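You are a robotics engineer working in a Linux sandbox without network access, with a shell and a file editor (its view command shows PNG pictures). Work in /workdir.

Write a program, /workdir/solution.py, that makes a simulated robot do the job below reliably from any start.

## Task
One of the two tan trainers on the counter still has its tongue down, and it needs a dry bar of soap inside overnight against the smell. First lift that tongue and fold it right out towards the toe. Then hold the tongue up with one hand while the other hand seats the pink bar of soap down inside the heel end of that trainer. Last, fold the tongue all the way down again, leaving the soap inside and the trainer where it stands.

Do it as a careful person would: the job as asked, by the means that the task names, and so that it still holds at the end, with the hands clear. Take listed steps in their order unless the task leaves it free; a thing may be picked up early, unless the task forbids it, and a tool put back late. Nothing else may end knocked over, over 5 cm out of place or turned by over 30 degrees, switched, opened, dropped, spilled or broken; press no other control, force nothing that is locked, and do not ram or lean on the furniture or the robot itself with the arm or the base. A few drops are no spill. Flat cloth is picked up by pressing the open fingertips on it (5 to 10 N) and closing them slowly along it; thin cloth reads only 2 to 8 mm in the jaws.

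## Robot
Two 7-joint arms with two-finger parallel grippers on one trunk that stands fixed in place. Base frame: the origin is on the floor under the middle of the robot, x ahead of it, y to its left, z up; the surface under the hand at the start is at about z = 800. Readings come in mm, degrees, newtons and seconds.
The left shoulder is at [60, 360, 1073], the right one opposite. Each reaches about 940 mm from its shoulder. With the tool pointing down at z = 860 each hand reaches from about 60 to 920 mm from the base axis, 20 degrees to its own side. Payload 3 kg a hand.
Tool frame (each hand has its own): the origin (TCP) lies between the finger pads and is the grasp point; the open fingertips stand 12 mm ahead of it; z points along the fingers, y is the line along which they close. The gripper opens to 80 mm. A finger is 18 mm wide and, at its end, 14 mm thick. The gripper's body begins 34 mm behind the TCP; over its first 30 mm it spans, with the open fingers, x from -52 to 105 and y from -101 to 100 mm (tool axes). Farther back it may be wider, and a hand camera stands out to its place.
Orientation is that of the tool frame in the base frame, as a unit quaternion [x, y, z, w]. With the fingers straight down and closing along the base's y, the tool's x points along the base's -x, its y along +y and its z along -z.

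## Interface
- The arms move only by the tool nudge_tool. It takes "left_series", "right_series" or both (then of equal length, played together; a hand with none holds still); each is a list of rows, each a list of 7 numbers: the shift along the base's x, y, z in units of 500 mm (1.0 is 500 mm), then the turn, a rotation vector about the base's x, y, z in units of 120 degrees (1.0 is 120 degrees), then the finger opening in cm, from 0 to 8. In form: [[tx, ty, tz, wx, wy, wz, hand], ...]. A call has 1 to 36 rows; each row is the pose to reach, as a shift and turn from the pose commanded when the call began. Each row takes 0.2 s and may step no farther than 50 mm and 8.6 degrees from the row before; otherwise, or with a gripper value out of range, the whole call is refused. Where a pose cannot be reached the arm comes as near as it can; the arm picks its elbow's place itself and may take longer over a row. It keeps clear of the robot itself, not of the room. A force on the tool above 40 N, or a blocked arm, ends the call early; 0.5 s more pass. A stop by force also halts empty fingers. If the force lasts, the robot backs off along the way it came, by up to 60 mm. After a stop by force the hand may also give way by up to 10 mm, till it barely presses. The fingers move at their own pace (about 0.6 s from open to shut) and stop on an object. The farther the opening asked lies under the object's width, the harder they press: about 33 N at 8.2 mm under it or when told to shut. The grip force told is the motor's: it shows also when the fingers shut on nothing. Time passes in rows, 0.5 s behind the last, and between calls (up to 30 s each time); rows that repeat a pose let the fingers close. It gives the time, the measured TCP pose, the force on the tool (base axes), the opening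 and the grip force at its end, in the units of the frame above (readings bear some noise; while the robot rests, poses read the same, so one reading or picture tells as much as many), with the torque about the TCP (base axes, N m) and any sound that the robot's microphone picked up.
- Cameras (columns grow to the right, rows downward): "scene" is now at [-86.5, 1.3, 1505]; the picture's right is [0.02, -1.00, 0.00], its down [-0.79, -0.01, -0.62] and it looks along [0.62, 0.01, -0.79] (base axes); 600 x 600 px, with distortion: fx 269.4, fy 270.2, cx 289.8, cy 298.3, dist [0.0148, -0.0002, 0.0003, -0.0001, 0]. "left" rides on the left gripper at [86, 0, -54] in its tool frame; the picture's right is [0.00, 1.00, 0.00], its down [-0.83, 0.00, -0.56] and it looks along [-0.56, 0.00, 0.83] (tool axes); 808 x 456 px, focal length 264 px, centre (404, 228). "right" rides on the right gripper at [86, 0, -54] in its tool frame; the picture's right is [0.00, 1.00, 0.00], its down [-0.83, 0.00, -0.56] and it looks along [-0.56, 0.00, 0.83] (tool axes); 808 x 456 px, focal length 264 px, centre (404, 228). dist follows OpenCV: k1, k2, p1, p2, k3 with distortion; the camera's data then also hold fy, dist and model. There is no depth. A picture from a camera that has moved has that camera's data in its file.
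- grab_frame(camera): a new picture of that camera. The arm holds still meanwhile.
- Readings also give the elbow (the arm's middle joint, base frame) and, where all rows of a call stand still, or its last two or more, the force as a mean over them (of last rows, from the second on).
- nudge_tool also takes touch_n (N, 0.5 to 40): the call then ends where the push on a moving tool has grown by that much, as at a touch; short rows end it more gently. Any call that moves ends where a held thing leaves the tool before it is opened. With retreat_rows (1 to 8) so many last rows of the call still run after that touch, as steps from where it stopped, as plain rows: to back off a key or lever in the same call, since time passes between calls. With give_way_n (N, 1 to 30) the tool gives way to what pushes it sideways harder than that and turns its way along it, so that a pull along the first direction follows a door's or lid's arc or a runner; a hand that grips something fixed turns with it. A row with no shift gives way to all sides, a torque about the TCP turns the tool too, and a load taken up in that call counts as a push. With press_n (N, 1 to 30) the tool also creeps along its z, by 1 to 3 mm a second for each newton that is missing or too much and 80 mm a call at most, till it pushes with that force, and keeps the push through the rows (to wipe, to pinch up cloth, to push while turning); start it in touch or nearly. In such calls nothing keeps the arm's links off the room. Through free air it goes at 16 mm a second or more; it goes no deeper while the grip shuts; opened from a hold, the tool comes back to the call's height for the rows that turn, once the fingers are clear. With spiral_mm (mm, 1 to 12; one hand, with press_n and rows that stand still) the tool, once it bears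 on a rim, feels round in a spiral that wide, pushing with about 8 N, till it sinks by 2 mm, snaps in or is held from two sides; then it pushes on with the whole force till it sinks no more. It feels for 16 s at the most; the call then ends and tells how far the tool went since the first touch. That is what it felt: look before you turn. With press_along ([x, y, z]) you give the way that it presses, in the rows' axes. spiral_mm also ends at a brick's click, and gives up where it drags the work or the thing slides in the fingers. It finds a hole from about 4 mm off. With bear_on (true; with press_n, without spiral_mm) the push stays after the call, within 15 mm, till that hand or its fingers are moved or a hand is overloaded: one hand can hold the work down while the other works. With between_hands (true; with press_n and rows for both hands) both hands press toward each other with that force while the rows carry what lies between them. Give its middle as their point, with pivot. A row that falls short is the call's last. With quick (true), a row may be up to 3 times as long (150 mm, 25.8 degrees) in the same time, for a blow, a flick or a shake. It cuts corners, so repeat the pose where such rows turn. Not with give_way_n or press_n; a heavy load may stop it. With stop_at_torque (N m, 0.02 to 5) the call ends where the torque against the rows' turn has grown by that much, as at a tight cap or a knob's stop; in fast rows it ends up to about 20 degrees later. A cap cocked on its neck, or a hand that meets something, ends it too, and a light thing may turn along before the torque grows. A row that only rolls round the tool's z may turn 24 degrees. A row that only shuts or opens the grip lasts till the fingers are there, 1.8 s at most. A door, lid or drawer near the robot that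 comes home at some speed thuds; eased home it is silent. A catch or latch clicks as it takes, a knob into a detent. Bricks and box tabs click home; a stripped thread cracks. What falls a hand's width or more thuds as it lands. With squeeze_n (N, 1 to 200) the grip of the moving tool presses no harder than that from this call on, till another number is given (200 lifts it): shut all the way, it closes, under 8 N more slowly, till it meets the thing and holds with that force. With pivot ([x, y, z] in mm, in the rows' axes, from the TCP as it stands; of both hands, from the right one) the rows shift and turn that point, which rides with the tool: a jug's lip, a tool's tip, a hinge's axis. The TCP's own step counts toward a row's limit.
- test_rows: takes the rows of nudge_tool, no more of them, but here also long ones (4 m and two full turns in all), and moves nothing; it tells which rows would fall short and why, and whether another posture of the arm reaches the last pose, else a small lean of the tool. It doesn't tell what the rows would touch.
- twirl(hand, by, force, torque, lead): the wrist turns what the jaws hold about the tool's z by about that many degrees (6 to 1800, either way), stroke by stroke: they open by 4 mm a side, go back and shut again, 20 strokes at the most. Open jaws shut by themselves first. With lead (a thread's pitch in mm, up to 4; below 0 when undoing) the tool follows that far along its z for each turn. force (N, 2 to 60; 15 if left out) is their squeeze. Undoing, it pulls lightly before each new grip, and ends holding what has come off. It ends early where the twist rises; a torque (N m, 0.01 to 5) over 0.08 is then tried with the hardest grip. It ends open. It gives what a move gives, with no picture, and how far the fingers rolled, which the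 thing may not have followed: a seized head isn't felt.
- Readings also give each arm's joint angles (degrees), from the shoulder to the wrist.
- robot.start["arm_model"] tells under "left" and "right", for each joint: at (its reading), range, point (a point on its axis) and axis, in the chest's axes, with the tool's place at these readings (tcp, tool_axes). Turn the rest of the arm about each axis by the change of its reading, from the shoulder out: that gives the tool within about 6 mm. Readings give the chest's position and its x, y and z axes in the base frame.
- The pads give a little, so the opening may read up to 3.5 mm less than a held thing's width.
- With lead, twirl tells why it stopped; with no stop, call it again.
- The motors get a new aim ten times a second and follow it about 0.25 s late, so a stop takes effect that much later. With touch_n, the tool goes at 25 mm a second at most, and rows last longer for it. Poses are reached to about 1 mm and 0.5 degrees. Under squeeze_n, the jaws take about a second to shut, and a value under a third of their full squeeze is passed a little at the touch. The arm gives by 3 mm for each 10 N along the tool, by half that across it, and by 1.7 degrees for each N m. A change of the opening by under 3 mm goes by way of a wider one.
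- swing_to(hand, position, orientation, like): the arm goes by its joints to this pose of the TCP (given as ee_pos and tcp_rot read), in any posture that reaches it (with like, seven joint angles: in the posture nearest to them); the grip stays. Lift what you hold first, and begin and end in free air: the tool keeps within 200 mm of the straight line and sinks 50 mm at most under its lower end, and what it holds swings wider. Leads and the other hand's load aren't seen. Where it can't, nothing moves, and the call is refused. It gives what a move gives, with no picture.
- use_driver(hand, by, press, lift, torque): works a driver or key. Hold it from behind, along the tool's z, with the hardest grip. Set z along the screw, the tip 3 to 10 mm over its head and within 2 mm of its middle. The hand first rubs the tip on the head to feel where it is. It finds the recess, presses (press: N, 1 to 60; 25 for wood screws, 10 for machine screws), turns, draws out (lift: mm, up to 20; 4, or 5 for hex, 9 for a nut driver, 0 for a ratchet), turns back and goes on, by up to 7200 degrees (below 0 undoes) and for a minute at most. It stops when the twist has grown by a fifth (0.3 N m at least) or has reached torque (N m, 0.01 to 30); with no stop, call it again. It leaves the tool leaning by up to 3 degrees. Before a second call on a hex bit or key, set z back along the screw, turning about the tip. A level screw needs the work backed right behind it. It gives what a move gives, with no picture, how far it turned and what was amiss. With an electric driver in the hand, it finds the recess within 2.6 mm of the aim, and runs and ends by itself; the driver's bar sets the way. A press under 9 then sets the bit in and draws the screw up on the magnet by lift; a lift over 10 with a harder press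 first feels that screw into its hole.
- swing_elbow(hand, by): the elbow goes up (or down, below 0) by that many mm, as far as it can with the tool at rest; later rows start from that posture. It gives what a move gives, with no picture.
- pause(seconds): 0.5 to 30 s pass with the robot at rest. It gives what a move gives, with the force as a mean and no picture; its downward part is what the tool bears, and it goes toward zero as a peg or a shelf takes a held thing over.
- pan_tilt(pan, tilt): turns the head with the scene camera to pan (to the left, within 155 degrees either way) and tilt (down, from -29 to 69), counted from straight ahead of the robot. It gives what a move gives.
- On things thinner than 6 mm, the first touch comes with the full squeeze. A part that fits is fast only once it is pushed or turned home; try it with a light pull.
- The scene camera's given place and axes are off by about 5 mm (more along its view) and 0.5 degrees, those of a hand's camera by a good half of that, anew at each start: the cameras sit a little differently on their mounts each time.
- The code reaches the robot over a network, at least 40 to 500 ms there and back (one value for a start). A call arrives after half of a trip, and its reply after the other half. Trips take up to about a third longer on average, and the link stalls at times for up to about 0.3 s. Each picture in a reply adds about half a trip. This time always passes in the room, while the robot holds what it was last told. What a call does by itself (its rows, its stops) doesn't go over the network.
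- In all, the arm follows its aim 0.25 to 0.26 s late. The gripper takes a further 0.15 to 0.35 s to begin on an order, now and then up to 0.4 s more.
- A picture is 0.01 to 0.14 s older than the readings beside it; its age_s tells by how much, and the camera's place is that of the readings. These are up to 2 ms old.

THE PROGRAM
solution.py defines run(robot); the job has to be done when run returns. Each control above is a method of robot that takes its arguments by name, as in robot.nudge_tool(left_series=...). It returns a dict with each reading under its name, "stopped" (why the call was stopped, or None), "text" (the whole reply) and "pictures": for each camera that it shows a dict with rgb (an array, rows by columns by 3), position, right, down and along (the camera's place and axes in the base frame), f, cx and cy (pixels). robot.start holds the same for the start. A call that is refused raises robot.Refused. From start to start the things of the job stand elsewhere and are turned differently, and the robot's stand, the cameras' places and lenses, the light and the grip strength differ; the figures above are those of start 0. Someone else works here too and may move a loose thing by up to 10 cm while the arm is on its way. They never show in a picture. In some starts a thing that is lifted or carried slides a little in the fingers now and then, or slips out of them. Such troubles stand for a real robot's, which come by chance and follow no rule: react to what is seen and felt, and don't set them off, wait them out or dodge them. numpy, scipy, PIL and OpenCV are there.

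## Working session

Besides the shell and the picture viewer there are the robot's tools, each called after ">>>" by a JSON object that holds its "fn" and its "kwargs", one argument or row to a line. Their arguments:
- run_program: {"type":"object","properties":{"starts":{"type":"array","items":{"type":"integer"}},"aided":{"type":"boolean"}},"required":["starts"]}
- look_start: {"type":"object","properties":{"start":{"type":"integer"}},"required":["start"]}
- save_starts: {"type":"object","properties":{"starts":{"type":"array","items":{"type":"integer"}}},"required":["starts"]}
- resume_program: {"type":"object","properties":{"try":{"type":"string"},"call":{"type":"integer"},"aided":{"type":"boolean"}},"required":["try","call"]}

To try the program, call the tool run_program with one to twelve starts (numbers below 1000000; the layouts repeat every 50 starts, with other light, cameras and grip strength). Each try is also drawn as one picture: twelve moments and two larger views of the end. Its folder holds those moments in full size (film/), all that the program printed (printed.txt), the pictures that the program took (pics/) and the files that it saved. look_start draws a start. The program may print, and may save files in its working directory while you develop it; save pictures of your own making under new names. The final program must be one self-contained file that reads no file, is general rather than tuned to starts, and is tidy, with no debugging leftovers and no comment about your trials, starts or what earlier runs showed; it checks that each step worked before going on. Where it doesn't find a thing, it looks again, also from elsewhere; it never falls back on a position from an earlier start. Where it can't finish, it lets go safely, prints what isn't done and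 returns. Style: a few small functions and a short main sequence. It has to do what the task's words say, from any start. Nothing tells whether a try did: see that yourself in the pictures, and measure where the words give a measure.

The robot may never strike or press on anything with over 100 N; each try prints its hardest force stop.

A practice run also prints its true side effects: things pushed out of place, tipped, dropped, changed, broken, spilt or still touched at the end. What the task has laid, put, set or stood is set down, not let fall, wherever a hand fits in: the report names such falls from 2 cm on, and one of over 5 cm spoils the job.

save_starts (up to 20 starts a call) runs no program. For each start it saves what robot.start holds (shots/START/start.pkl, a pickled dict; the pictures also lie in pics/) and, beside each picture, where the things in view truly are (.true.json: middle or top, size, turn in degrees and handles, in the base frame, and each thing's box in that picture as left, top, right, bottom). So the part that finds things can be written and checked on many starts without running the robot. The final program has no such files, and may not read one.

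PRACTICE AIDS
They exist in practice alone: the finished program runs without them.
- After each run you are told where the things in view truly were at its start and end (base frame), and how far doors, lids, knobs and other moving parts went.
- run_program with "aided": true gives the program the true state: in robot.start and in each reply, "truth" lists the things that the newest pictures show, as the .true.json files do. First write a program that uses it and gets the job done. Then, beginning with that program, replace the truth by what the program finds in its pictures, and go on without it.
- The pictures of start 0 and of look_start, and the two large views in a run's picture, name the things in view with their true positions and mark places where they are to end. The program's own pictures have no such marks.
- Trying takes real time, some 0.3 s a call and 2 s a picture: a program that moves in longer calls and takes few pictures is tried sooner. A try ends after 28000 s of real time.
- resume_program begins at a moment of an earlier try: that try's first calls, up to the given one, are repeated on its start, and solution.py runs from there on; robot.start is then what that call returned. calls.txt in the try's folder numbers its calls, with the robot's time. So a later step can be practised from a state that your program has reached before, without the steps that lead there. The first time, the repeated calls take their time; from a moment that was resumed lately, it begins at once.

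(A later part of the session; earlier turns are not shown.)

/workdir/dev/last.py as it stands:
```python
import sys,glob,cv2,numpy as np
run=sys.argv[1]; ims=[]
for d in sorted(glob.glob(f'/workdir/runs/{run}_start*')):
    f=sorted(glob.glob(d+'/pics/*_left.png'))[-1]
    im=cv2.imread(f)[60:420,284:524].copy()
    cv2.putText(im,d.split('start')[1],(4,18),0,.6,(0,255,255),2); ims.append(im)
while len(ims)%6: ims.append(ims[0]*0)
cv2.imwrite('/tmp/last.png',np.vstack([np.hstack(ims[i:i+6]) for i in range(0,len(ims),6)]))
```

>>> {"fn": "run_program", "kwargs": {
  "starts": [602,623,642,635,649,631,647,648,619,626,603,627]
}}

```text
start 602: the program ran to its end; ended at 256 s after 157 calls; force stops 0; side effects: none; picture: runs/061_start602/film.png
truly, at the start (base frame, mm): right shoe tongue middle [602.0, 64.0, 904.0], turned to -0.0 degrees (shut 0.0, open 160.0); bar of soap middle [409.0, -176.0, 815.0], turned -67.0 degrees; inside of the right trainer top [595.0, 61.0, 836.0], turned 8.0 degrees; tile cleaner bottle trigger middle [797.0, -306.0, 1025.0], turned to -0.0 degrees (shut 0.0, open 20.0); shoelace middle [533.0, -191.0, 802.0]; dial middle [670.0, -350.0, 848.0], turned to 0.0 degrees (shut 0.0, open 355.0); sponge middle [700.0, -265.0, 816.0]; toothbrush middle [638.0, 338.0, 863.0], turned 51.0 degrees; tile cleaner bottle middle [810.0, -340.0, 935.0], turned -70.0 degrees; kitchen timer middle [670.0, -350.0, 817.0], turned -100.0 degrees; shoelace middle [532.0, -336.0, 802.0]; left shoe tongue middle [736.0, 214.0, 892.0], turned to 159.7 degrees (shut 0.0, open 160.0); left tan trainer middle [611.0, 192.0, 861.0], turned 10.0 degrees; clear plastic box middle [647.0, 336.0, 830.0], turned -78.0 degrees;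 yellow-green cloth middle [782.0, -108.0, 806.0]; right tan trainer middle [594.0, 63.0, 861.0], turned 8.0 degrees
truly, at the end (base frame, mm): right shoe tongue middle [603.0, 62.0, 904.0], turned to -0.0 degrees (shut 0.0, open 160.0); bar of soap middle [524.0, 49.0, 850.0], turned 0.0 degrees; inside of the right trainer top [596.0, 58.0, 836.0], turned 8.0 degrees; dryer door middle [546.0, -606.0, 1022.0], turned to 0.0 degrees (shut 0.0, open 115.0); toothbrush middle [638.0, 338.0, 863.0], turned 51.0 degrees; shoelace middle [532.0, -336.0, 802.0]; clear plastic box middle [647.0, 336.0, 830.0], turned -78.0 degrees; clear lid middle [646.0, 341.0, 802.0], turned -78.0 degrees; left tan trainer middle [611.0, 192.0, 861.0], turned 10.0 degrees
truly, parts that move: right shoe tongue turns from 0 (shut) to 160 (open) degrees: -0 at the start, -0 to 159.8 on the way, -0 at the end; tile cleaner bottle trigger turns from 0 (shut) to 20 (open) degrees: -0 at the start, -0 to -0 on the way, -0 at the end; dial turns from 0 (shut) to 355 (open) degrees: 0 at the start, 0 to 0 on the way, 0 at the end; left shoe tongue turns from 0 (shut) to 160 (open) degrees: 159.7 at the start, 159.7 to 159.7 on the way, 159.7 at the end; dryer door turns from 0 (shut) to 115 (open) degrees: 0 at the start, 0 to 0 on the way, 0 at the end; spray switch turns from 0 (shut) to 22 (open) degrees: -0 at the start, -0 to -0 on the way, -0 at the end
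Done: the soap lies in the heel and the tongue is down.

start 623: the program ran to its end; ended at 318 s after 174 calls; force stops 0; side effects: none; picture: runs/061_start623/film.png
truly, at the start (base frame, mm): right shoe tongue middle [652.0, 64.0, 904.0], turned to -0.0 degrees (shut 0.0, open 160.0); bar of soap middle [472.0, -214.0, 815.0], turned 122.0 degrees; inside of the right trainer top [645.0, 61.0, 836.0], turned 8.0 degrees; toothbrush middle [688.0, 338.0, 863.0], turned 51.0 degrees; left tan trainer middle [661.0, 192.0, 861.0], turned 10.0 degrees; left shoe tongue middle [786.0, 214.0, 892.0], turned to 159.7 degrees (shut 0.0, open 160.0); clear plastic box middle [697.0, 336.0, 830.0], turned -78.0 degrees; clear lid middle [696.0, 341.0, 802.0], turned -78.0 degrees; right tan trainer middle [644.0, 63.0, 861.0], turned 8.0 degrees; bottle cap middle [904.0, 126.0, 1028.0], turned -140.0 degrees; tile cleaner bottle trigger middle [847.0, -306.0, 1025.0], turned to -0.0 degrees (shut 0.0, open 20.0); shoelace middle [583.0, -191.0, 802.0]; shoe soap bottle middle [904.0, 126.0, 916.0], turned -140.0 degrees; bottle cap middle [992.0, 167.0, 1118.0], turned -125.0 degrees; spray head middle [819.0, 633.0, 1105.0], turned to 0.0 degrees (shut -25.0, open 30.0)
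truly, at the end (base frame, mm): right shoe tongue middle [652.0, 67.0, 904.0], turned to -0.0 degrees (shut 0.0, open 160.0); bar of soap middle [567.0, 47.0, 851.0], turned 180.0 degrees; inside of the right trainer top [646.0, 63.0, 836.0], turned 10.0 degrees; dryer door middle [596.0, -606.0, 1022.0], turned to 0.0 degrees (shut 0.0, open 115.0); toothbrush middle [688.0, 338.0, 863.0], turned 51.0 degrees; shoelace middle [582.0, -336.0, 802.0]
truly, parts that move: right shoe tongue turns from 0 (shut) to 160 (open) degrees: -0 at the start, -0 to 159.5 on the way, -0 at the end; left shoe tongue turns from 0 (shut) to 160 (open) degrees: 159.7 at the start, 159.7 to 159.7 on the way, 159.7 at the end; tile cleaner bottle trigger turns from 0 (shut) to 20 (open) degrees: -0 at the start, -0 to -0 on the way, -0 at the end; spray head turns from -25 (shut) to 30 (open) degrees: 0 at the start, 0 to 0 on the way, 0 at the end; dryer door turns from 0 (shut) to 115 (open) degrees: 0 at the start, 0 to 0 on the way, 0 at the end; dial turns from 0 (shut) to 355 (open) degrees: 0 at the start, 0 to 0 on the way, 0 at the end
Done: the soap lies in the heel and the tongue is down.

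start 642: the program ran to its end; ended at 306 s after 176 calls; force stops 0; side effects: none; picture: runs/061_start642/film.png
truly, at the start (base frame, mm): right shoe tongue middle [652.0, 14.0, 904.0], turned to -0.0 degrees (shut 0.0, open 160.0); bar of soap middle [468.0, -209.0, 815.0], turned 129.0 degrees; inside of the right trainer top [645.0, 11.0, 836.0], turned 8.0 degrees; left tan trainer middle [661.0, 142.0, 861.0], turned 10.0 degrees; left shoe tongue middle [786.0, 164.0, 892.0], turned to 159.7 degrees (shut 0.0, open 160.0); toothbrush middle [688.0, 288.0, 863.0], turned 51.0 degrees; right tan trainer middle [644.0, 13.0, 861.0], turned 8.0 degrees; clear plastic box middle [697.0, 286.0, 830.0], turned -78.0 degrees; bottle cap middle [904.0, 76.0, 1028.0], turned -140.0 degrees; clear lid middle [696.0, 291.0, 802.0], turned -78.0 degrees; shoe soap bottle middle [904.0, 76.0, 916.0], turned -140.0 degrees; shoelace middle [583.0, -241.0, 802.0]; bottle cap middle [992.0, 117.0, 1118.0], turned -125.0 degrees; tile cleaner bottle trigger middle [847.0, -356.0, 1025.0], turned to -0.0 degrees (shut 0.0, open 20.0); soft white brush middle [832.0, 22.0, 818.0], turned -122.0 degrees; shoelace middle [582.0, -386.0, 802.0]
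truly, at the end (base frame, mm): right shoe tongue middle [650.0, 14.0, 904.0], turned to -0.0 degrees (shut 0.0, open 160.0); bar of soap middle [564.0, -2.0, 851.0], turned 180.0 degrees; inside of the right trainer top [643.0, 11.0, 836.0], turned 8.0 degrees; dryer door middle [595.0, -656.0, 1022.0], turned to 0.0 degrees (shut 0.0, open 115.0); shoelace middle [582.0, -386.0, 802.0]; dark grey rag middle [539.0, 665.0, 807.0]; toothbrush middle [688.0, 288.0, 863.0], turned 51.0 degrees
truly, parts that move: right shoe tongue turns from 0 (shut) to 160 (open) degrees: -0 at the start, -0 to 159.3 on the way, -0 at the end; left shoe tongue turns from 0 (shut) to 160 (open) degrees: 159.7 at the start, 159.7 to 159.7 on the way, 159.7 at the end; tile cleaner bottle trigger turns from 0 (shut) to 20 (open) degrees: -0 at the start, -0 to -0 on the way, -0 at the end; dryer door turns from 0 (shut) to 115 (open) degrees: 0 at the start, 0 to 0 on the way, 0 at the end; dial turns from 0 (shut) to 355 (open) degrees: 0 at the start, 0 to 0 on the way, 0 at the end
Done: the soap lies in the heel and the tongue is down.

start 635: the program ran to its end; ended at 279 s after 174 calls; force stops 0; side effects: none; picture: runs/061_start635/film.png
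truly, at the start (base frame, mm): right shoe tongue middle [602.0, 114.0, 904.0], turned to -0.0 degrees (shut 0.0, open 160.0); bar of soap middle [558.0, -26.0, 815.0], turned 14.0 degrees; inside of the right trainer top [595.0, 111.0, 836.0], turned 8.0 degrees; tile cleaner bottle trigger middle [797.0, -256.0, 1025.0], turned to -0.0 degrees (shut 0.0, open 20.0); left tan trainer middle [611.0, 242.0, 861.0], turned 10.0 degrees; toothbrush middle [638.0, 388.0, 863.0], turned 51.0 degrees; right tan trainer middle [594.0, 113.0, 861.0], turned 8.0 degrees; left shoe tongue middle [736.0, 264.0, 892.0], turned to 159.7 degrees (shut 0.0, open 160.0); dial middle [670.0, -300.0, 848.0], turned to 0.0 degrees (shut 0.0, open 355.0); clear plastic box middle [647.0, 386.0, 830.0], turned -78.0 degrees; dryer door middle [546.0, -556.0, 1022.0], turned to 0.0 degrees (shut 0.0, open 115.0); tile cleaner bottle middle [810.0, -290.0, 935.0], turned -70.0 degrees; shoelace middle [533.0, -141.0, 802.0]; clear lid middle [646.0, 391.0, 802.0], turned -78.0 degrees; sponge middle [700.0, -215.0, 816.0]; bottle cap middle [854.0, 176.0, 1028.0], turned -140.0 degrees
truly, at the end (base frame, mm): right shoe tongue middle [599.0, 115.0, 904.0], turned to -0.0 degrees (shut 0.0, open 160.0); bar of soap middle [516.0, 101.0, 851.0], turned -1.0 degrees; inside of the right trainer top [593.0, 111.0, 836.0], turned 8.0 degrees; dryer door middle [546.0, -556.0, 1022.0], turned to 0.0 degrees (shut 0.0, open 115.0); toothbrush middle [638.0, 388.0, 863.0], turned 51.0 degrees; clear plastic box middle [647.0, 386.0, 830.0], turned -78.0 degrees; left tan trainer middle [611.0, 242.0, 861.0], turned 10.0 degrees; shoelace middle [532.0, -286.0, 802.0]; clear lid middle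 [646.0, 391.0, 802.0], turned -78.0 degrees; dryer heat knob middle [546.0, -625.0, 836.0], turned to 0.0 degrees (shut 0.0, open 90.0)
truly, parts that move: right shoe tongue turns from 0 (shut) to 160 (open) degrees: -0 at the start, -0 to 158.3 on the way, -0 at the end; tile cleaner bottle trigger turns from 0 (shut) to 20 (open) degrees: -0 at the start, -0 to -0 on the way, -0 at the end; left shoe tongue turns from 0 (shut) to 160 (open) degrees: 159.7 at the start, 159.7 to 159.7 on the way, 159.7 at the end; dial turns from 0 (shut) to 355 (open) degrees: 0 at the start, 0 to 0 on the way, 0 at the end; dryer door turns from 0 (shut) to 115 (open) degrees: 0 at the start, 0 to 0 on the way, 0 at the end; dryer heat knob turns from 0 (shut) to 90 (open) degrees: 0 at the start, 0 to 0 on the way, 0 at the end
Done: the soap lies in the heel and the tongue is down.

start 649: the program ran to its end; ended at 292 s after 154 calls; force stops 0; side effects: none; picture: runs/061_start649/film.png
truly, at the start (base frame, mm): right shoe tongue middle [541.0, 24.0, 904.0], turned to -0.0 degrees (shut 0.0, open 160.0); bar of soap middle [399.0, -162.0, 815.0], turned 88.0 degrees; inside of the right trainer top [534.0, 21.0, 836.0], turned 4.0 degrees; tile cleaner bottle trigger middle [847.0, -306.0, 1025.0], turned to -0.0 degrees (shut 0.0, open 20.0); dial middle [720.0, -350.0, 848.0], turned to 0.0 degrees (shut 0.0, open 355.0); tile cleaner bottle middle [860.0, -340.0, 935.0], turned -70.0 degrees; sponge middle [750.0, -265.0, 816.0]; kitchen timer middle [720.0, -350.0, 817.0], turned -100.0 degrees; dryer door middle [596.0, -606.0, 1022.0], turned to 0.0 degrees (shut 0.0, open 115.0); shoelace middle [583.0, -191.0, 802.0]; shoelace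 middle [582.0, -336.0, 802.0]; toothbrush middle [688.0, 338.0, 863.0], turned 51.0 degrees; left tan trainer middle [661.0, 192.0, 861.0], turned 10.0 degrees; left shoe tongue middle [786.0, 214.0, 892.0], turned to 159.7 degrees (shut 0.0, open 160.0); bottle cap middle [904.0, 126.0, 1028.0], turned -140.0 degrees; clear plastic box middle [697.0, 336.0, 830.0], turned -78.0 degrees
truly, at the end (base frame, mm): right shoe tongue middle [542.0, 24.0, 904.0], turned to -0.0 degrees (shut 0.0, open 160.0); bar of soap middle [460.0, 17.0, 851.0], turned -6.0 degrees; inside of the right trainer top [535.0, 21.0, 836.0], turned 3.0 degrees; dryer door middle [596.0, -606.0, 1022.0], turned to 0.0 degrees (shut 0.0, open 115.0); toothbrush middle [688.0, 338.0, 863.0], turned 51.0 degrees; shoelace middle [582.0, -336.0, 802.0]
truly, parts that move: right shoe tongue turns from 0 (shut) to 160 (open) degrees: -0 at the start, -0 to 159.4 on the way, -0 at the end; tile cleaner bottle trigger turns from 0 (shut) to 20 (open) degrees: -0 at the start, -0 to -0 on the way, -0 at the end; dial turns from 0 (shut) to 355 (open) degrees: 0 at the start, 0 to 0 on the way, 0 at the end; dryer door turns from 0 (shut) to 115 (open) degrees: 0 at the start, 0 to 0 on the way, 0 at the end; left shoe tongue turns from 0 (shut) to 160 (open) degrees: 159.7 at the start, 159.7 to 159.7 on the way, 159.7 at the end
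Done: the soap lies in the heel and the tongue is down.

start 631: the program ran to its end; ended at 261 s after 155 calls; force stops 0; side effects: none; picture: runs/061_start631/film.png
truly, at the start (base frame, mm): right shoe tongue middle [702.0, 14.0, 904.0], turned to -0.0 degrees (shut 0.0, open 160.0); bar of soap middle [458.0, -180.0, 815.0], turned -100.0 degrees; inside of the right trainer top [695.0, 11.0, 836.0], turned 8.0 degrees; tile cleaner bottle trigger middle [897.0, -356.0, 1025.0], turned to -0.0 degrees (shut 0.0, open 20.0); dial middle [770.0, -400.0, 848.0], turned to 0.0 degrees (shut 0.0, open 355.0); shoelace middle [633.0, -241.0, 802.0]; shoelace middle [632.0, -386.0, 802.0]; dryer door middle [645.0, -656.0, 1022.0], turned to 0.0 degrees (shut 0.0, open 115.0); kitchen timer middle [770.0, -400.0, 817.0], turned -100.0 degrees; sponge middle [800.0, -315.0, 816.0]; tile cleaner bottle middle [910.0, -390.0, 935.0], turned -70.0 degrees; left tan trainer middle [711.0, 142.0, 861.0], turned 10.0 degrees; toothbrush middle [738.0, 288.0, 863.0], turned 51.0 degrees; right tan trainer middle [694.0, 13.0, 861.0], turned 8.0 degrees; left shoe tongue middle [836.0, 164.0, 892.0], turned to 159.7 degrees (shut 0.0, open 160.0)
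truly, at the end (base frame, mm): right shoe tongue middle [702.0, 13.0, 904.0], turned to -0.0 degrees (shut 0.0, open 160.0); bar of soap middle [615.0, -6.0, 851.0], turned -180.0 degrees; inside of the right trainer top [695.0, 10.0, 836.0], turned 9.0 degrees; dryer door middle [645.0, -656.0, 1022.0], turned to 0.0 degrees (shut 0.0, open 115.0)
truly, parts that move: right shoe tongue turns from 0 (shut) to 160 (open) degrees: -0 at the start, -0 to 160 on the way, -0 at the end; tile cleaner bottle trigger turns from 0 (shut) to 20 (open) degrees: -0 at the start, -0 to -0 on the way, -0 at the end; dial turns from 0 (shut) to 355 (open) degrees: 0 at the start, 0 to 0 on the way, 0 at the end; dryer door turns from 0 (shut) to 115 (open) degrees: 0 at the start, 0 to 0 on the way, 0 at the end; left shoe tongue turns from 0 (shut) to 160 (open) degrees: 159.7 at the start, 159.7 to 159.7 on the way, 159.7 at the end
Done: the soap lies in the heel and the tongue is down.

start 647: the program ran to its end; ended at 284 s after 179 calls; force stops 0; side effects: none; picture: runs/061_start647/film.png
truly, at the start (base frame, mm): right shoe tongue middle [602.0, 114.0, 904.0], turned to -0.0 degrees (shut 0.0, open 160.0); bar of soap middle [400.0, -122.0, 815.0], turned 162.0 degrees; inside of the right trainer top [595.0, 111.0, 836.0], turned 8.0 degrees; left tan trainer middle [611.0, 242.0, 861.0], turned 10.0 degrees; toothbrush middle [638.0, 388.0, 863.0], turned 51.0 degrees; tile cleaner bottle trigger middle [797.0, -256.0, 1025.0], turned to -0.0 degrees (shut 0.0, open 20.0); left shoe tongue middle [736.0, 264.0, 892.0], turned to 159.7 degrees (shut 0.0, open 160.0); clear plastic box middle [647.0, 386.0, 830.0], turned -78.0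 degrees; right tan trainer middle [594.0, 113.0, 861.0], turned 8.0 degrees; shoelace middle [533.0, -141.0, 802.0]; clear lid middle [646.0, 391.0, 802.0], turned -78.0 degrees; dial middle [670.0, -300.0, 848.0], turned to 0.0 degrees (shut 0.0, open 355.0); shoelace middle [532.0, -286.0, 802.0]; sponge middle [700.0, -215.0, 816.0]; bottle cap middle [854.0, 176.0, 1028.0], turned -140.0 degrees
truly, at the end (base frame, mm): right shoe tongue middle [603.0, 114.0, 904.0], turned to -0.0 degrees (shut 0.0, open 160.0); bar of soap middle [516.0, 96.0, 851.0], turned -179.0 degrees; inside of the right trainer top [596.0, 110.0, 836.0], turned 9.0 degrees; dryer door middle [546.0, -556.0, 1022.0], turned to 0.0 degrees (shut 0.0, open 115.0); toothbrush middle [638.0, 388.0, 863.0], turned 51.0 degrees; clear plastic box middle [647.0, 386.0, 830.0], turned -78.0 degrees; left tan trainer middle [611.0, 242.0, 861.0], turned 10.0 degrees; shoelace middle [532.0, -286.0, 802.0]; clear lid middle [646.0, 391.0, 802.0], turned -78.0 degrees; dryer heat knob middle [546.0, -625.0, 836.0], turned to 0.0 degrees (shut 0.0, open 90.0)
truly, parts that move: right shoe tongue turns from 0 (shut) to 160 (open) degrees: -0 at the start, -0 to 159.9 on the way, -0 at the end; tile cleaner bottle trigger turns from 0 (shut) to 20 (open) degrees: -0 at the start, -0 to -0 on the way, -0 at the end; left shoe tongue turns from 0 (shut) to 160 (open) degrees: 159.7 at the start, 159.7 to 159.7 on the way, 159.7 at the end; dial turns from 0 (shut) to 355 (open) degrees: 0 at the start, 0 to 0 on the way, 0 at the end; dryer door turns from 0 (shut) to 115 (open) degrees: 0 at the start, 0 to 0 on the way, 0 at the end; dryer heat knob turns from 0 (shut) to 90 (open) degrees: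 0 at the start, 0 to 0 on the way, 0 at the end
Looking at the soap again: stopped in row 8 (left hand): the held thing left the tool; the commanded pose is now the measured one.
Done: the soap lies in the heel and the tongue is down.

start 648: the program ran to its end; ended at 263 s after 157 calls; force stops 0; side effects: none; picture: runs/061_start648/film.png
truly, at the start (base frame, mm): right shoe tongue middle [602.0, 64.0, 904.0], turned to -0.0 degrees (shut 0.0, open 160.0); bar of soap middle [392.0, -96.0, 815.0], turned 135.0 degrees; inside of the right trainer top [595.0, 61.0, 836.0], turned 8.0 degrees; toothbrush middle [638.0, 338.0, 863.0], turned 51.0 degrees; left tan trainer middle [611.0, 192.0, 861.0], turned 10.0 degrees; tile cleaner bottle trigger middle [797.0, -306.0, 1025.0], turned to -0.0 degrees (shut 0.0, open 20.0); left shoe tongue middle [736.0, 214.0, 892.0], turned to 159.7 degrees (shut 0.0, open 160.0); clear plastic box middle [647.0, 336.0, 830.0], turned -78.0 degrees; right tan trainer middle [594.0, 63.0, 861.0], turned 8.0 degrees; shoelace middle [533.0, -191.0, 802.0]; bottle cap middle [854.0, 126.0, 1028.0], turned -140.0 degrees; clear lid middle [646.0, 341.0, 802.0], turned -78.0 degrees; dial middle [670.0, -350.0, 848.0], turned to 0.0 degrees (shut 0.0, open 355.0); shoelace middle [532.0, -336.0, 802.0]; sponge middle [700.0, -265.0, 816.0]; kitchen timer middle [670.0, -350.0, 817.0], turned -100.0 degrees
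truly, at the end (base frame, mm): right shoe tongue middle [600.0, 65.0, 904.0], turned to -0.0 degrees (shut 0.0, open 160.0); bar of soap middle [513.0, 46.0, 851.0], turned 179.0 degrees; inside of the right trainer top [593.0, 61.0, 836.0], turned 8.0 degrees; dryer door middle [546.0, -606.0, 1022.0], turned to 0.0 degrees (shut 0.0, open 115.0); toothbrush middle [638.0, 338.0, 863.0], turned 51.0 degrees; shoelace middle [532.0, -336.0, 802.0]; clear plastic box middle [647.0, 336.0, 830.0], turned -78.0 degrees; clear lid middle [646.0, 341.0, 802.0], turned -78.0 degrees; left tan trainer middle [611.0, 192.0, 861.0], turned 10.0 degrees
truly, parts that move: right shoe tongue turns from 0 (shut) to 160 (open) degrees: -0 at the start, -0 to 159.3 on the way, -0 at the end; tile cleaner bottle trigger turns from 0 (shut) to 20 (open) degrees: -0 at the start, -0 to -0 on the way, -0 at the end; left shoe tongue turns from 0 (shut) to 160 (open) degrees: 159.7 at the start, 159.7 to 159.7 on the way, 159.7 at the end; dial turns from 0 (shut) to 355 (open) degrees: 0 at the start, 0 to 0 on the way, 0 at the end; dryer door turns from 0 (shut) to 115 (open) degrees: 0 at the start, 0 to 0 on the way, 0 at the end
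Done: the soap lies in the heel and the tongue is down.

start 619: the program ran to its end; ended at 266 s after 155 calls; force stops 0; side effects: none; picture: runs/061_start619/film.png
truly, at the start (base frame, mm): right shoe tongue middle [652.0, 114.0, 904.0], turned to -0.0 degrees (shut 0.0, open 160.0); bar of soap middle [417.0, -76.0, 815.0], turned 51.0 degrees; inside of the right trainer top [645.0, 111.0, 836.0], turned 8.0 degrees; shoelace middle [583.0, -141.0, 802.0]; left tan trainer middle [661.0, 242.0, 861.0], turned 10.0 degrees; tile cleaner bottle trigger middle [847.0, -256.0, 1025.0], turned to -0.0 degrees (shut 0.0, open 20.0); toothbrush middle [688.0, 388.0, 863.0], turned 51.0 degrees; shoelace middle [582.0, -286.0, 802.0]; clear plastic box middle [697.0, 386.0, 830.0], turned -78.0 degrees; dial middle [720.0, -300.0, 848.0], turned to 0.0 degrees (shut 0.0, open 355.0); right tan trainer middle [644.0, 113.0, 861.0], turned 8.0 degrees; sponge middle [750.0, -215.0, 816.0]; clear lid middle [696.0, 391.0, 802.0], turned -78.0 degrees; left shoe tongue middle [786.0, 264.0, 892.0], turned to 159.7 degrees (shut 0.0, open 160.0); kitchen timer middle [720.0, -300.0, 817.0], turned -100.0 degrees; tile cleaner bottle middle [860.0, -290.0, 935.0], turned -70.0 degrees
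truly, at the end (base frame, mm): right shoe tongue middle [652.0, 116.0, 904.0], turned to -0.0 degrees (shut 0.0, open 160.0); bar of soap middle [576.0, 104.0, 850.0], turned -4.0 degrees; inside of the right trainer top [645.0, 112.0, 836.0], turned 8.0 degrees; dryer door middle [596.0, -556.0, 1022.0], turned to 0.0 degrees (shut 0.0, open 115.0); toothbrush middle [688.0, 388.0, 863.0], turned 51.0 degrees; left tan trainer middle [661.0, 242.0, 861.0], turned 10.0 degrees; clear plastic box middle [697.0, 386.0, 830.0], turned -78.0 degrees
truly, parts that move: right shoe tongue turns from 0 (shut) to 160 (open) degrees: -0 at the start, -0 to 159.3 on the way, -0 at the end; tile cleaner bottle trigger turns from 0 (shut) to 20 (open) degrees: -0 at the start, -0 to -0 on the way, -0 at the end; dial turns from 0 (shut) to 355 (open) degrees: 0 at the start, 0 to 0 on the way, 0 at the end; left shoe tongue turns from 0 (shut) to 160 (open) degrees: 159.7 at the start, 159.7 to 159.7 on the way, 159.7 at the end; dryer door turns from 0 (shut) to 115 (open) degrees: 0 at the start, 0 to 0 on the way, 0 at the end
Done: the soap lies in the heel and the tongue is down.

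start 626: the program ran to its end; ended at 263 s after 159 calls; force stops 0; side effects: none; picture: runs/061_start626/film.png
truly, at the start (base frame, mm): right shoe tongue middle [702.0, 64.0, 904.0], turned to -0.0 degrees (shut 0.0, open 160.0); bar of soap middle [467.0, -74.0, 815.0], turned 88.0 degrees; inside of the right trainer top [695.0, 61.0, 836.0], turned 8.0 degrees; shoelace middle [633.0, -191.0, 802.0]; tile cleaner bottle trigger middle [897.0, -306.0, 1025.0], turned to -0.0 degrees (shut 0.0, open 20.0); right tan trainer middle [694.0, 63.0, 861.0], turned 8.0 degrees; shoelace middle [632.0, -336.0, 802.0]; dial middle [770.0, -350.0, 848.0], turned to 0.0 degrees (shut 0.0, open 355.0); sponge middle [800.0, -265.0, 816.0]; left tan trainer middle [711.0, 192.0, 861.0], turned 10.0 degrees; kitchen timer middle [770.0, -350.0, 817.0], turned -100.0 degrees; toothbrush middle [738.0, 338.0, 863.0], turned 51.0 degrees; yellow-green cloth middle [882.0, -108.0, 806.0]; tile cleaner bottle middle [910.0, -340.0, 935.0], turned -70.0 degrees
truly, at the end (base frame, mm): right shoe tongue middle [701.0, 65.0, 904.0], turned to -0.0 degrees (shut 0.0, open 160.0); bar of soap middle [621.0, 51.0, 851.0], turned 0.0 degrees; inside of the right trainer top [694.0, 62.0, 836.0], turned 9.0 degrees; dryer door middle [646.0, -606.0, 1022.0], turned to 0.0 degrees (shut 0.0, open 115.0)
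truly, parts that move: right shoe tongue turns from 0 (shut) to 160 (open) degrees: -0 at the start, -0 to 158.6 on the way, -0 at the end; tile cleaner bottle trigger turns from 0 (shut) to 20 (open) degrees: -0 at the start, -0 to -0 on the way, -0 at the end; dial turns from 0 (shut) to 355 (open) degrees: 0 at the start, 0 to 0 on the way, 0 at the end; dryer door turns from 0 (shut) to 115 (open) degrees: 0 at the start, 0 to 0 on the way, 0 at the end; left shoe tongue turns from 0 (shut) to 160 (open) degrees: 159.7 at the start, 159.7 to 159.7 on the way, 159.7 at the end
Done: the soap lies in the heel and the tongue is down.

start 603: the program ran to its end; ended at 257 s after 155 calls; force stops 0; side effects: none; picture: runs/061_start603/film.png
truly, at the start (base frame, mm): right shoe tongue middle [652.0, 64.0, 904.0], turned to -0.0 degrees (shut 0.0, open 160.0); bar of soap middle [480.0, -172.0, 815.0], turned -98.0 degrees; inside of the right trainer top [645.0, 61.0, 836.0], turned 8.0 degrees; tile cleaner bottle trigger middle [847.0, -306.0, 1025.0], turned to -0.0 degrees (shut 0.0, open 20.0); dial middle [720.0, -350.0, 848.0], turned to 0.0 degrees (shut 0.0, open 355.0); sponge middle [750.0, -265.0, 816.0]; shoelace middle [583.0, -191.0, 802.0]; tile cleaner bottle middle [860.0, -340.0, 935.0], turned -70.0 degrees; toothbrush middle [688.0, 338.0, 863.0], turned 51.0 degrees; kitchen timer middle [720.0, -350.0, 817.0], turned -100.0 degrees; shoelace middle [582.0, -336.0, 802.0]; left shoe tongue middle [786.0, 214.0, 892.0], turned to 159.7 degrees (shut 0.0, open 160.0); yellow-green cloth middle [832.0, -108.0, 806.0]; spray switch middle [799.0, 637.0, 1125.0], turned to -0.0 degrees (shut 0.0, open 22.0);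 bottle cap middle [904.0, 126.0, 1028.0], turned -140.0 degrees; clear plastic box middle [697.0, 336.0, 830.0], turned -78.0 degrees
truly, at the end (base frame, mm): right shoe tongue middle [652.0, 63.0, 904.0], turned to -0.0 degrees (shut 0.0, open 160.0); bar of soap middle [563.0, 44.0, 851.0], turned -180.0 degrees; inside of the right trainer top [645.0, 59.0, 836.0], turned 9.0 degrees; dryer door middle [596.0, -606.0, 1022.0], turned to 0.0 degrees (shut 0.0, open 115.0); toothbrush middle [688.0, 338.0, 863.0], turned 51.0 degrees; shoelace middle [582.0, -336.0, 802.0]
truly, parts that move: right shoe tongue turns from 0 (shut) to 160 (open) degrees: -0 at the start, -0 to 159.6 on the way, -0 at the end; tile cleaner bottle trigger turns from 0 (shut) to 20 (open) degrees: -0 at the start, -0 to -0 on the way, -0 at the end; dial turns from 0 (shut) to 355 (open) degrees: 0 at the start, 0 to 0 on the way, 0 at the end; left shoe tongue turns from 0 (shut) to 160 (open) degrees: 159.7 at the start, 159.7 to 159.7 on the way, 159.7 at the end; spray switch turns from 0 (shut) to 22 (open) degrees: -0 at the start, -0 to -0 on the way, -0 at the end; dryer door turns from 0 (shut) to 115 (open) degrees: 0 at the start, 0 to 0 on the way, 0 at the end
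Done: the soap lies in the heel and the tongue is down.

start 627: the program ran to its end; ended at 307 s after 155 calls; force stops 0; side effects: none; picture: runs/061_start627/film.png
truly, at the start (base frame, mm): right shoe tongue middle [602.0, 64.0, 904.0], turned to -0.0 degrees (shut 0.0, open 160.0); bar of soap middle [372.0, -92.0, 815.0], turned 157.0 degrees; inside of the right trainer top [595.0, 61.0, 836.0], turned 8.0 degrees; toothbrush middle [638.0, 338.0, 863.0], turned 51.0 degrees; left tan trainer middle [611.0, 192.0, 861.0], turned 10.0 degrees; left shoe tongue middle [736.0, 214.0, 892.0], turned to 159.7 degrees (shut 0.0, open 160.0); clear plastic box middle [647.0, 336.0, 830.0], turned -78.0 degrees; tile cleaner bottle trigger middle [797.0, -306.0, 1025.0], turned to -0.0 degrees (shut 0.0, open 20.0); clear lid middle [646.0, 341.0, 802.0], turned -78.0 degrees; right tan trainer middle [594.0, 63.0, 861.0], turned 8.0 degrees; shoelace middle [533.0, -191.0, 802.0]; bottle cap middle [854.0, 126.0, 1028.0], turned -140.0 degrees; dial middle [670.0, -350.0, 848.0], turned to 0.0 degrees (shut 0.0, open 355.0); sponge middle [700.0, -265.0, 816.0]; shoelace middle [532.0, -336.0, 802.0]
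truly, at the end (base frame, mm): right shoe tongue middle [601.0, 64.0, 904.0], turned to -0.0 degrees (shut 0.0, open 160.0); bar of soap middle [513.0, 47.0, 851.0], turned -179.0 degrees; inside of the right trainer top [594.0, 60.0, 836.0], turned 8.0 degrees; dryer door middle [546.0, -606.0, 1022.0], turned to 0.0 degrees (shut 0.0, open 115.0); toothbrush middle [638.0, 338.0, 863.0], turned 51.0 degrees; shoelace middle [532.0, -336.0, 802.0]; clear plastic box middle [647.0, 336.0, 830.0], turned -78.0 degrees; clear lid middle [646.0, 341.0, 802.0], turned -78.0 degrees; left tan trainer middle [611.0, 192.0, 861.0], turned 10.0 degrees
truly, parts that move: right shoe tongue turns from 0 (shut) to 160 (open) degrees: -0 at the start, -0 to 157.8 on the way, -0 at the end; left shoe tongue turns from 0 (shut) to 160 (open) degrees: 159.7 at the start, 159.7 to 159.7 on the way, 159.7 at the end; tile cleaner bottle trigger turns from 0 (shut) to 20 (open) degrees: -0 at the start, -0 to -0 on the way, -0 at the end; dial turns from 0 (shut) to 355 (open) degrees: 0 at the start, 0 to 0 on the way, 0 at the end; dryer door turns from 0 (shut) to 115 (open) degrees: 0 at the start, 0 to 0 on the way, 0 at the end
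Done: the soap lies in the heel and the tongue is down.
```

```bash
cd /workdir && python dev/last.py 061; sed -n 316,465p solution.py
```

```text
# The widths that the fingers read on each thing.
WIDTHS = {'tongue': (58, 74), 'soap width': (42, 58), 'soap thickness': (22, 34)}
# Where each hand waits, and its joint angles there with the elbow high and the wrist straight.
PARKED = {'left': (tool(370, 420, 1130), [0, -44, 0, 149, 0, 75, 0]),
          'right': (tool(300, -420, 1130), [-16, -60, 1, 158, 1, 83, -15])}


class Hand:
    """One arm with its gripper and camera. Both hands share the newest readings."""

    def __init__(self, robot, side, readings):
        self.robot, self.side, self.readings = robot, side, readings
        self.opening, self.load = 80, None
        self.correction = camera_correction(Picture(readings['pictures'][side]), self.pose, self.width)

    @property
    def pose(self):
        return Pose(self.readings[self.side + '_ee_pos'], Rotation.from_quat(self.readings[self.side + '_tcp_rot']))

    @property
    def width(self):
        return self.readings[self.side + '_gripper_width']

    @property
    def force(self):
        return np.array(self.readings[self.side + '_wrist_force'])

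    def look(self):
        self.readings.update(self.robot.grab_frame(camera=self.side))
        return Picture(self.readings['pictures'][self.side], self.correction)

    def wait(self, seconds):
        self.readings.update(self.robot.pause(seconds=seconds))

    def series(self, poses):
        here = self.pose
        rows = [[*(pose.place - here.place) / 500,
                 *(pose.rotation * here.rotation.inv()).as_rotvec(degrees=True) / 120, self.opening / 10]
                for pose in poses]
        return {self.side + '_series': np.array(rows).tolist()}

    def reaches(self, *goals):
        return 'every row is in reach' in self.robot.test_rows(**self.series(goals))['text']

    def go(self, *goals, step=36, **options):
        """Moves through the goals; says whether the hand arrived."""
        poses = way([self.pose, *goals], step)
        for first in range(0, len(poses), 36):
            some = poses[first:first + 36]
            self.readings.update(self.robot.nudge_tool(**self.series(some), **options))
            if self.readings['stopped'] or not ('press_n' in options or near(self.pose, some[-1], 8, 3)):
                return False
        return True

    def move(self, *goals, **options):
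        if not self.go(*goals, **options):
            raise Failed(self.readings['stopped'] or f'the {self.side} hand fell short')

    def feel(self, goal, force=4):
        """Moves gently until something is touched; says whether the way was free."""
        self.wait(.5)
        free = self.force
        for _ in range(5):
            before = self.pose
            if self.go(goal, step=2.5, touch_n=force):
                return True
            self.wait(.5)
            if np.linalg.norm(self.force - free) > .75 * force or near(self.pose, before, 1.5, 1):
                break
        return False

    def set_opening(self, opening, squeeze=200):
        self.opening, self.load = opening, None
        self.go(self.pose, squeeze_n=squeeze)
        self.wait(1)

    def grip(self, thing, squeeze=200):
        self.set_opening(0, squeeze)
        self.load = thing

    def holds(self, thing):
        narrowest, widest = WIDTHS[thing]
        return self.load == thing and narrowest < self.width < widest

    def check(self, thing):
        if not self.holds(thing):
            raise Failed(f'the {self.side} hand has lost its grip on the {thing.split()[0]}')

    def lift_elbow(self):
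        self.readings.update(self.robot.swing_elbow(hand=self.side, by=300))

    def swing(self, goal, posture):
        with contextlib.suppress(self.robot.Refused):
            self.readings.update(self.robot.swing_to(hand=self.side, position=goal.place.tolist(),
                                                     orientation=goal.rotation.as_quat().tolist(), like=posture))

    def park(self):
        """Takes the empty hand up and out of the way, with the elbow high."""
        if self.load:
            self.set_opening(80)
        if self.pose.place[2] < 1030:
            self.go(self.pose.raised(1040 - self.pose.place[2]))
        self.opening = 80
        spot, posture = PARKED[self.side]
        if not near(self.pose, spot, 10, 5):
            self.lift_elbow()
            if not self.go(spot) and not self.readings['stopped']:
                self.swing(spot, posture)
            self.lift_elbow()


def survey(robot, left, right):
    """Pictures of the counter from the head and from the parked hands, one at a time."""
    for pan in (0, -20, 20):
        robot.pan_tilt(pan=pan, tilt=50)
        yield Picture(robot.grab_frame(camera='scene')['pictures']['scene'])
        if pan == 0:
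            yield right.look()
            yield left.look()


# ---------------------------------------------------------------- the tongue

LEFT_SHOULDER = np.array([60, 360, 1073])
VIEW = tool(-100, 0, 1020, tilt=-8)
RIGHT_OUT, HELD_UP = 159, 151


def find_trainer(pictures):
    for picture in pictures:
        shoe = spot_trainer(picture)
        if shoe:
            return shoe
    raise Failed('no trainer with its tongue down is in sight')


def inspect_trainer(left, shoe):
    """Looks from above until the trainer is where it was expected; gives its pose and the tongue's angle."""
    view = VIEW
    for _ in range(5):
        left.move(shoe * view)
        found = fit_trainer(left.look(), shoe)
        if found and view is VIEW and near(found[0], shoe, 15, 6):
            return found
        shoe, view = (found[0], VIEW) if found else (shoe, at(-50, 0, 90) * VIEW)
    raise Failed('the trainer cannot be made out from above')


def stretch(pose):
```

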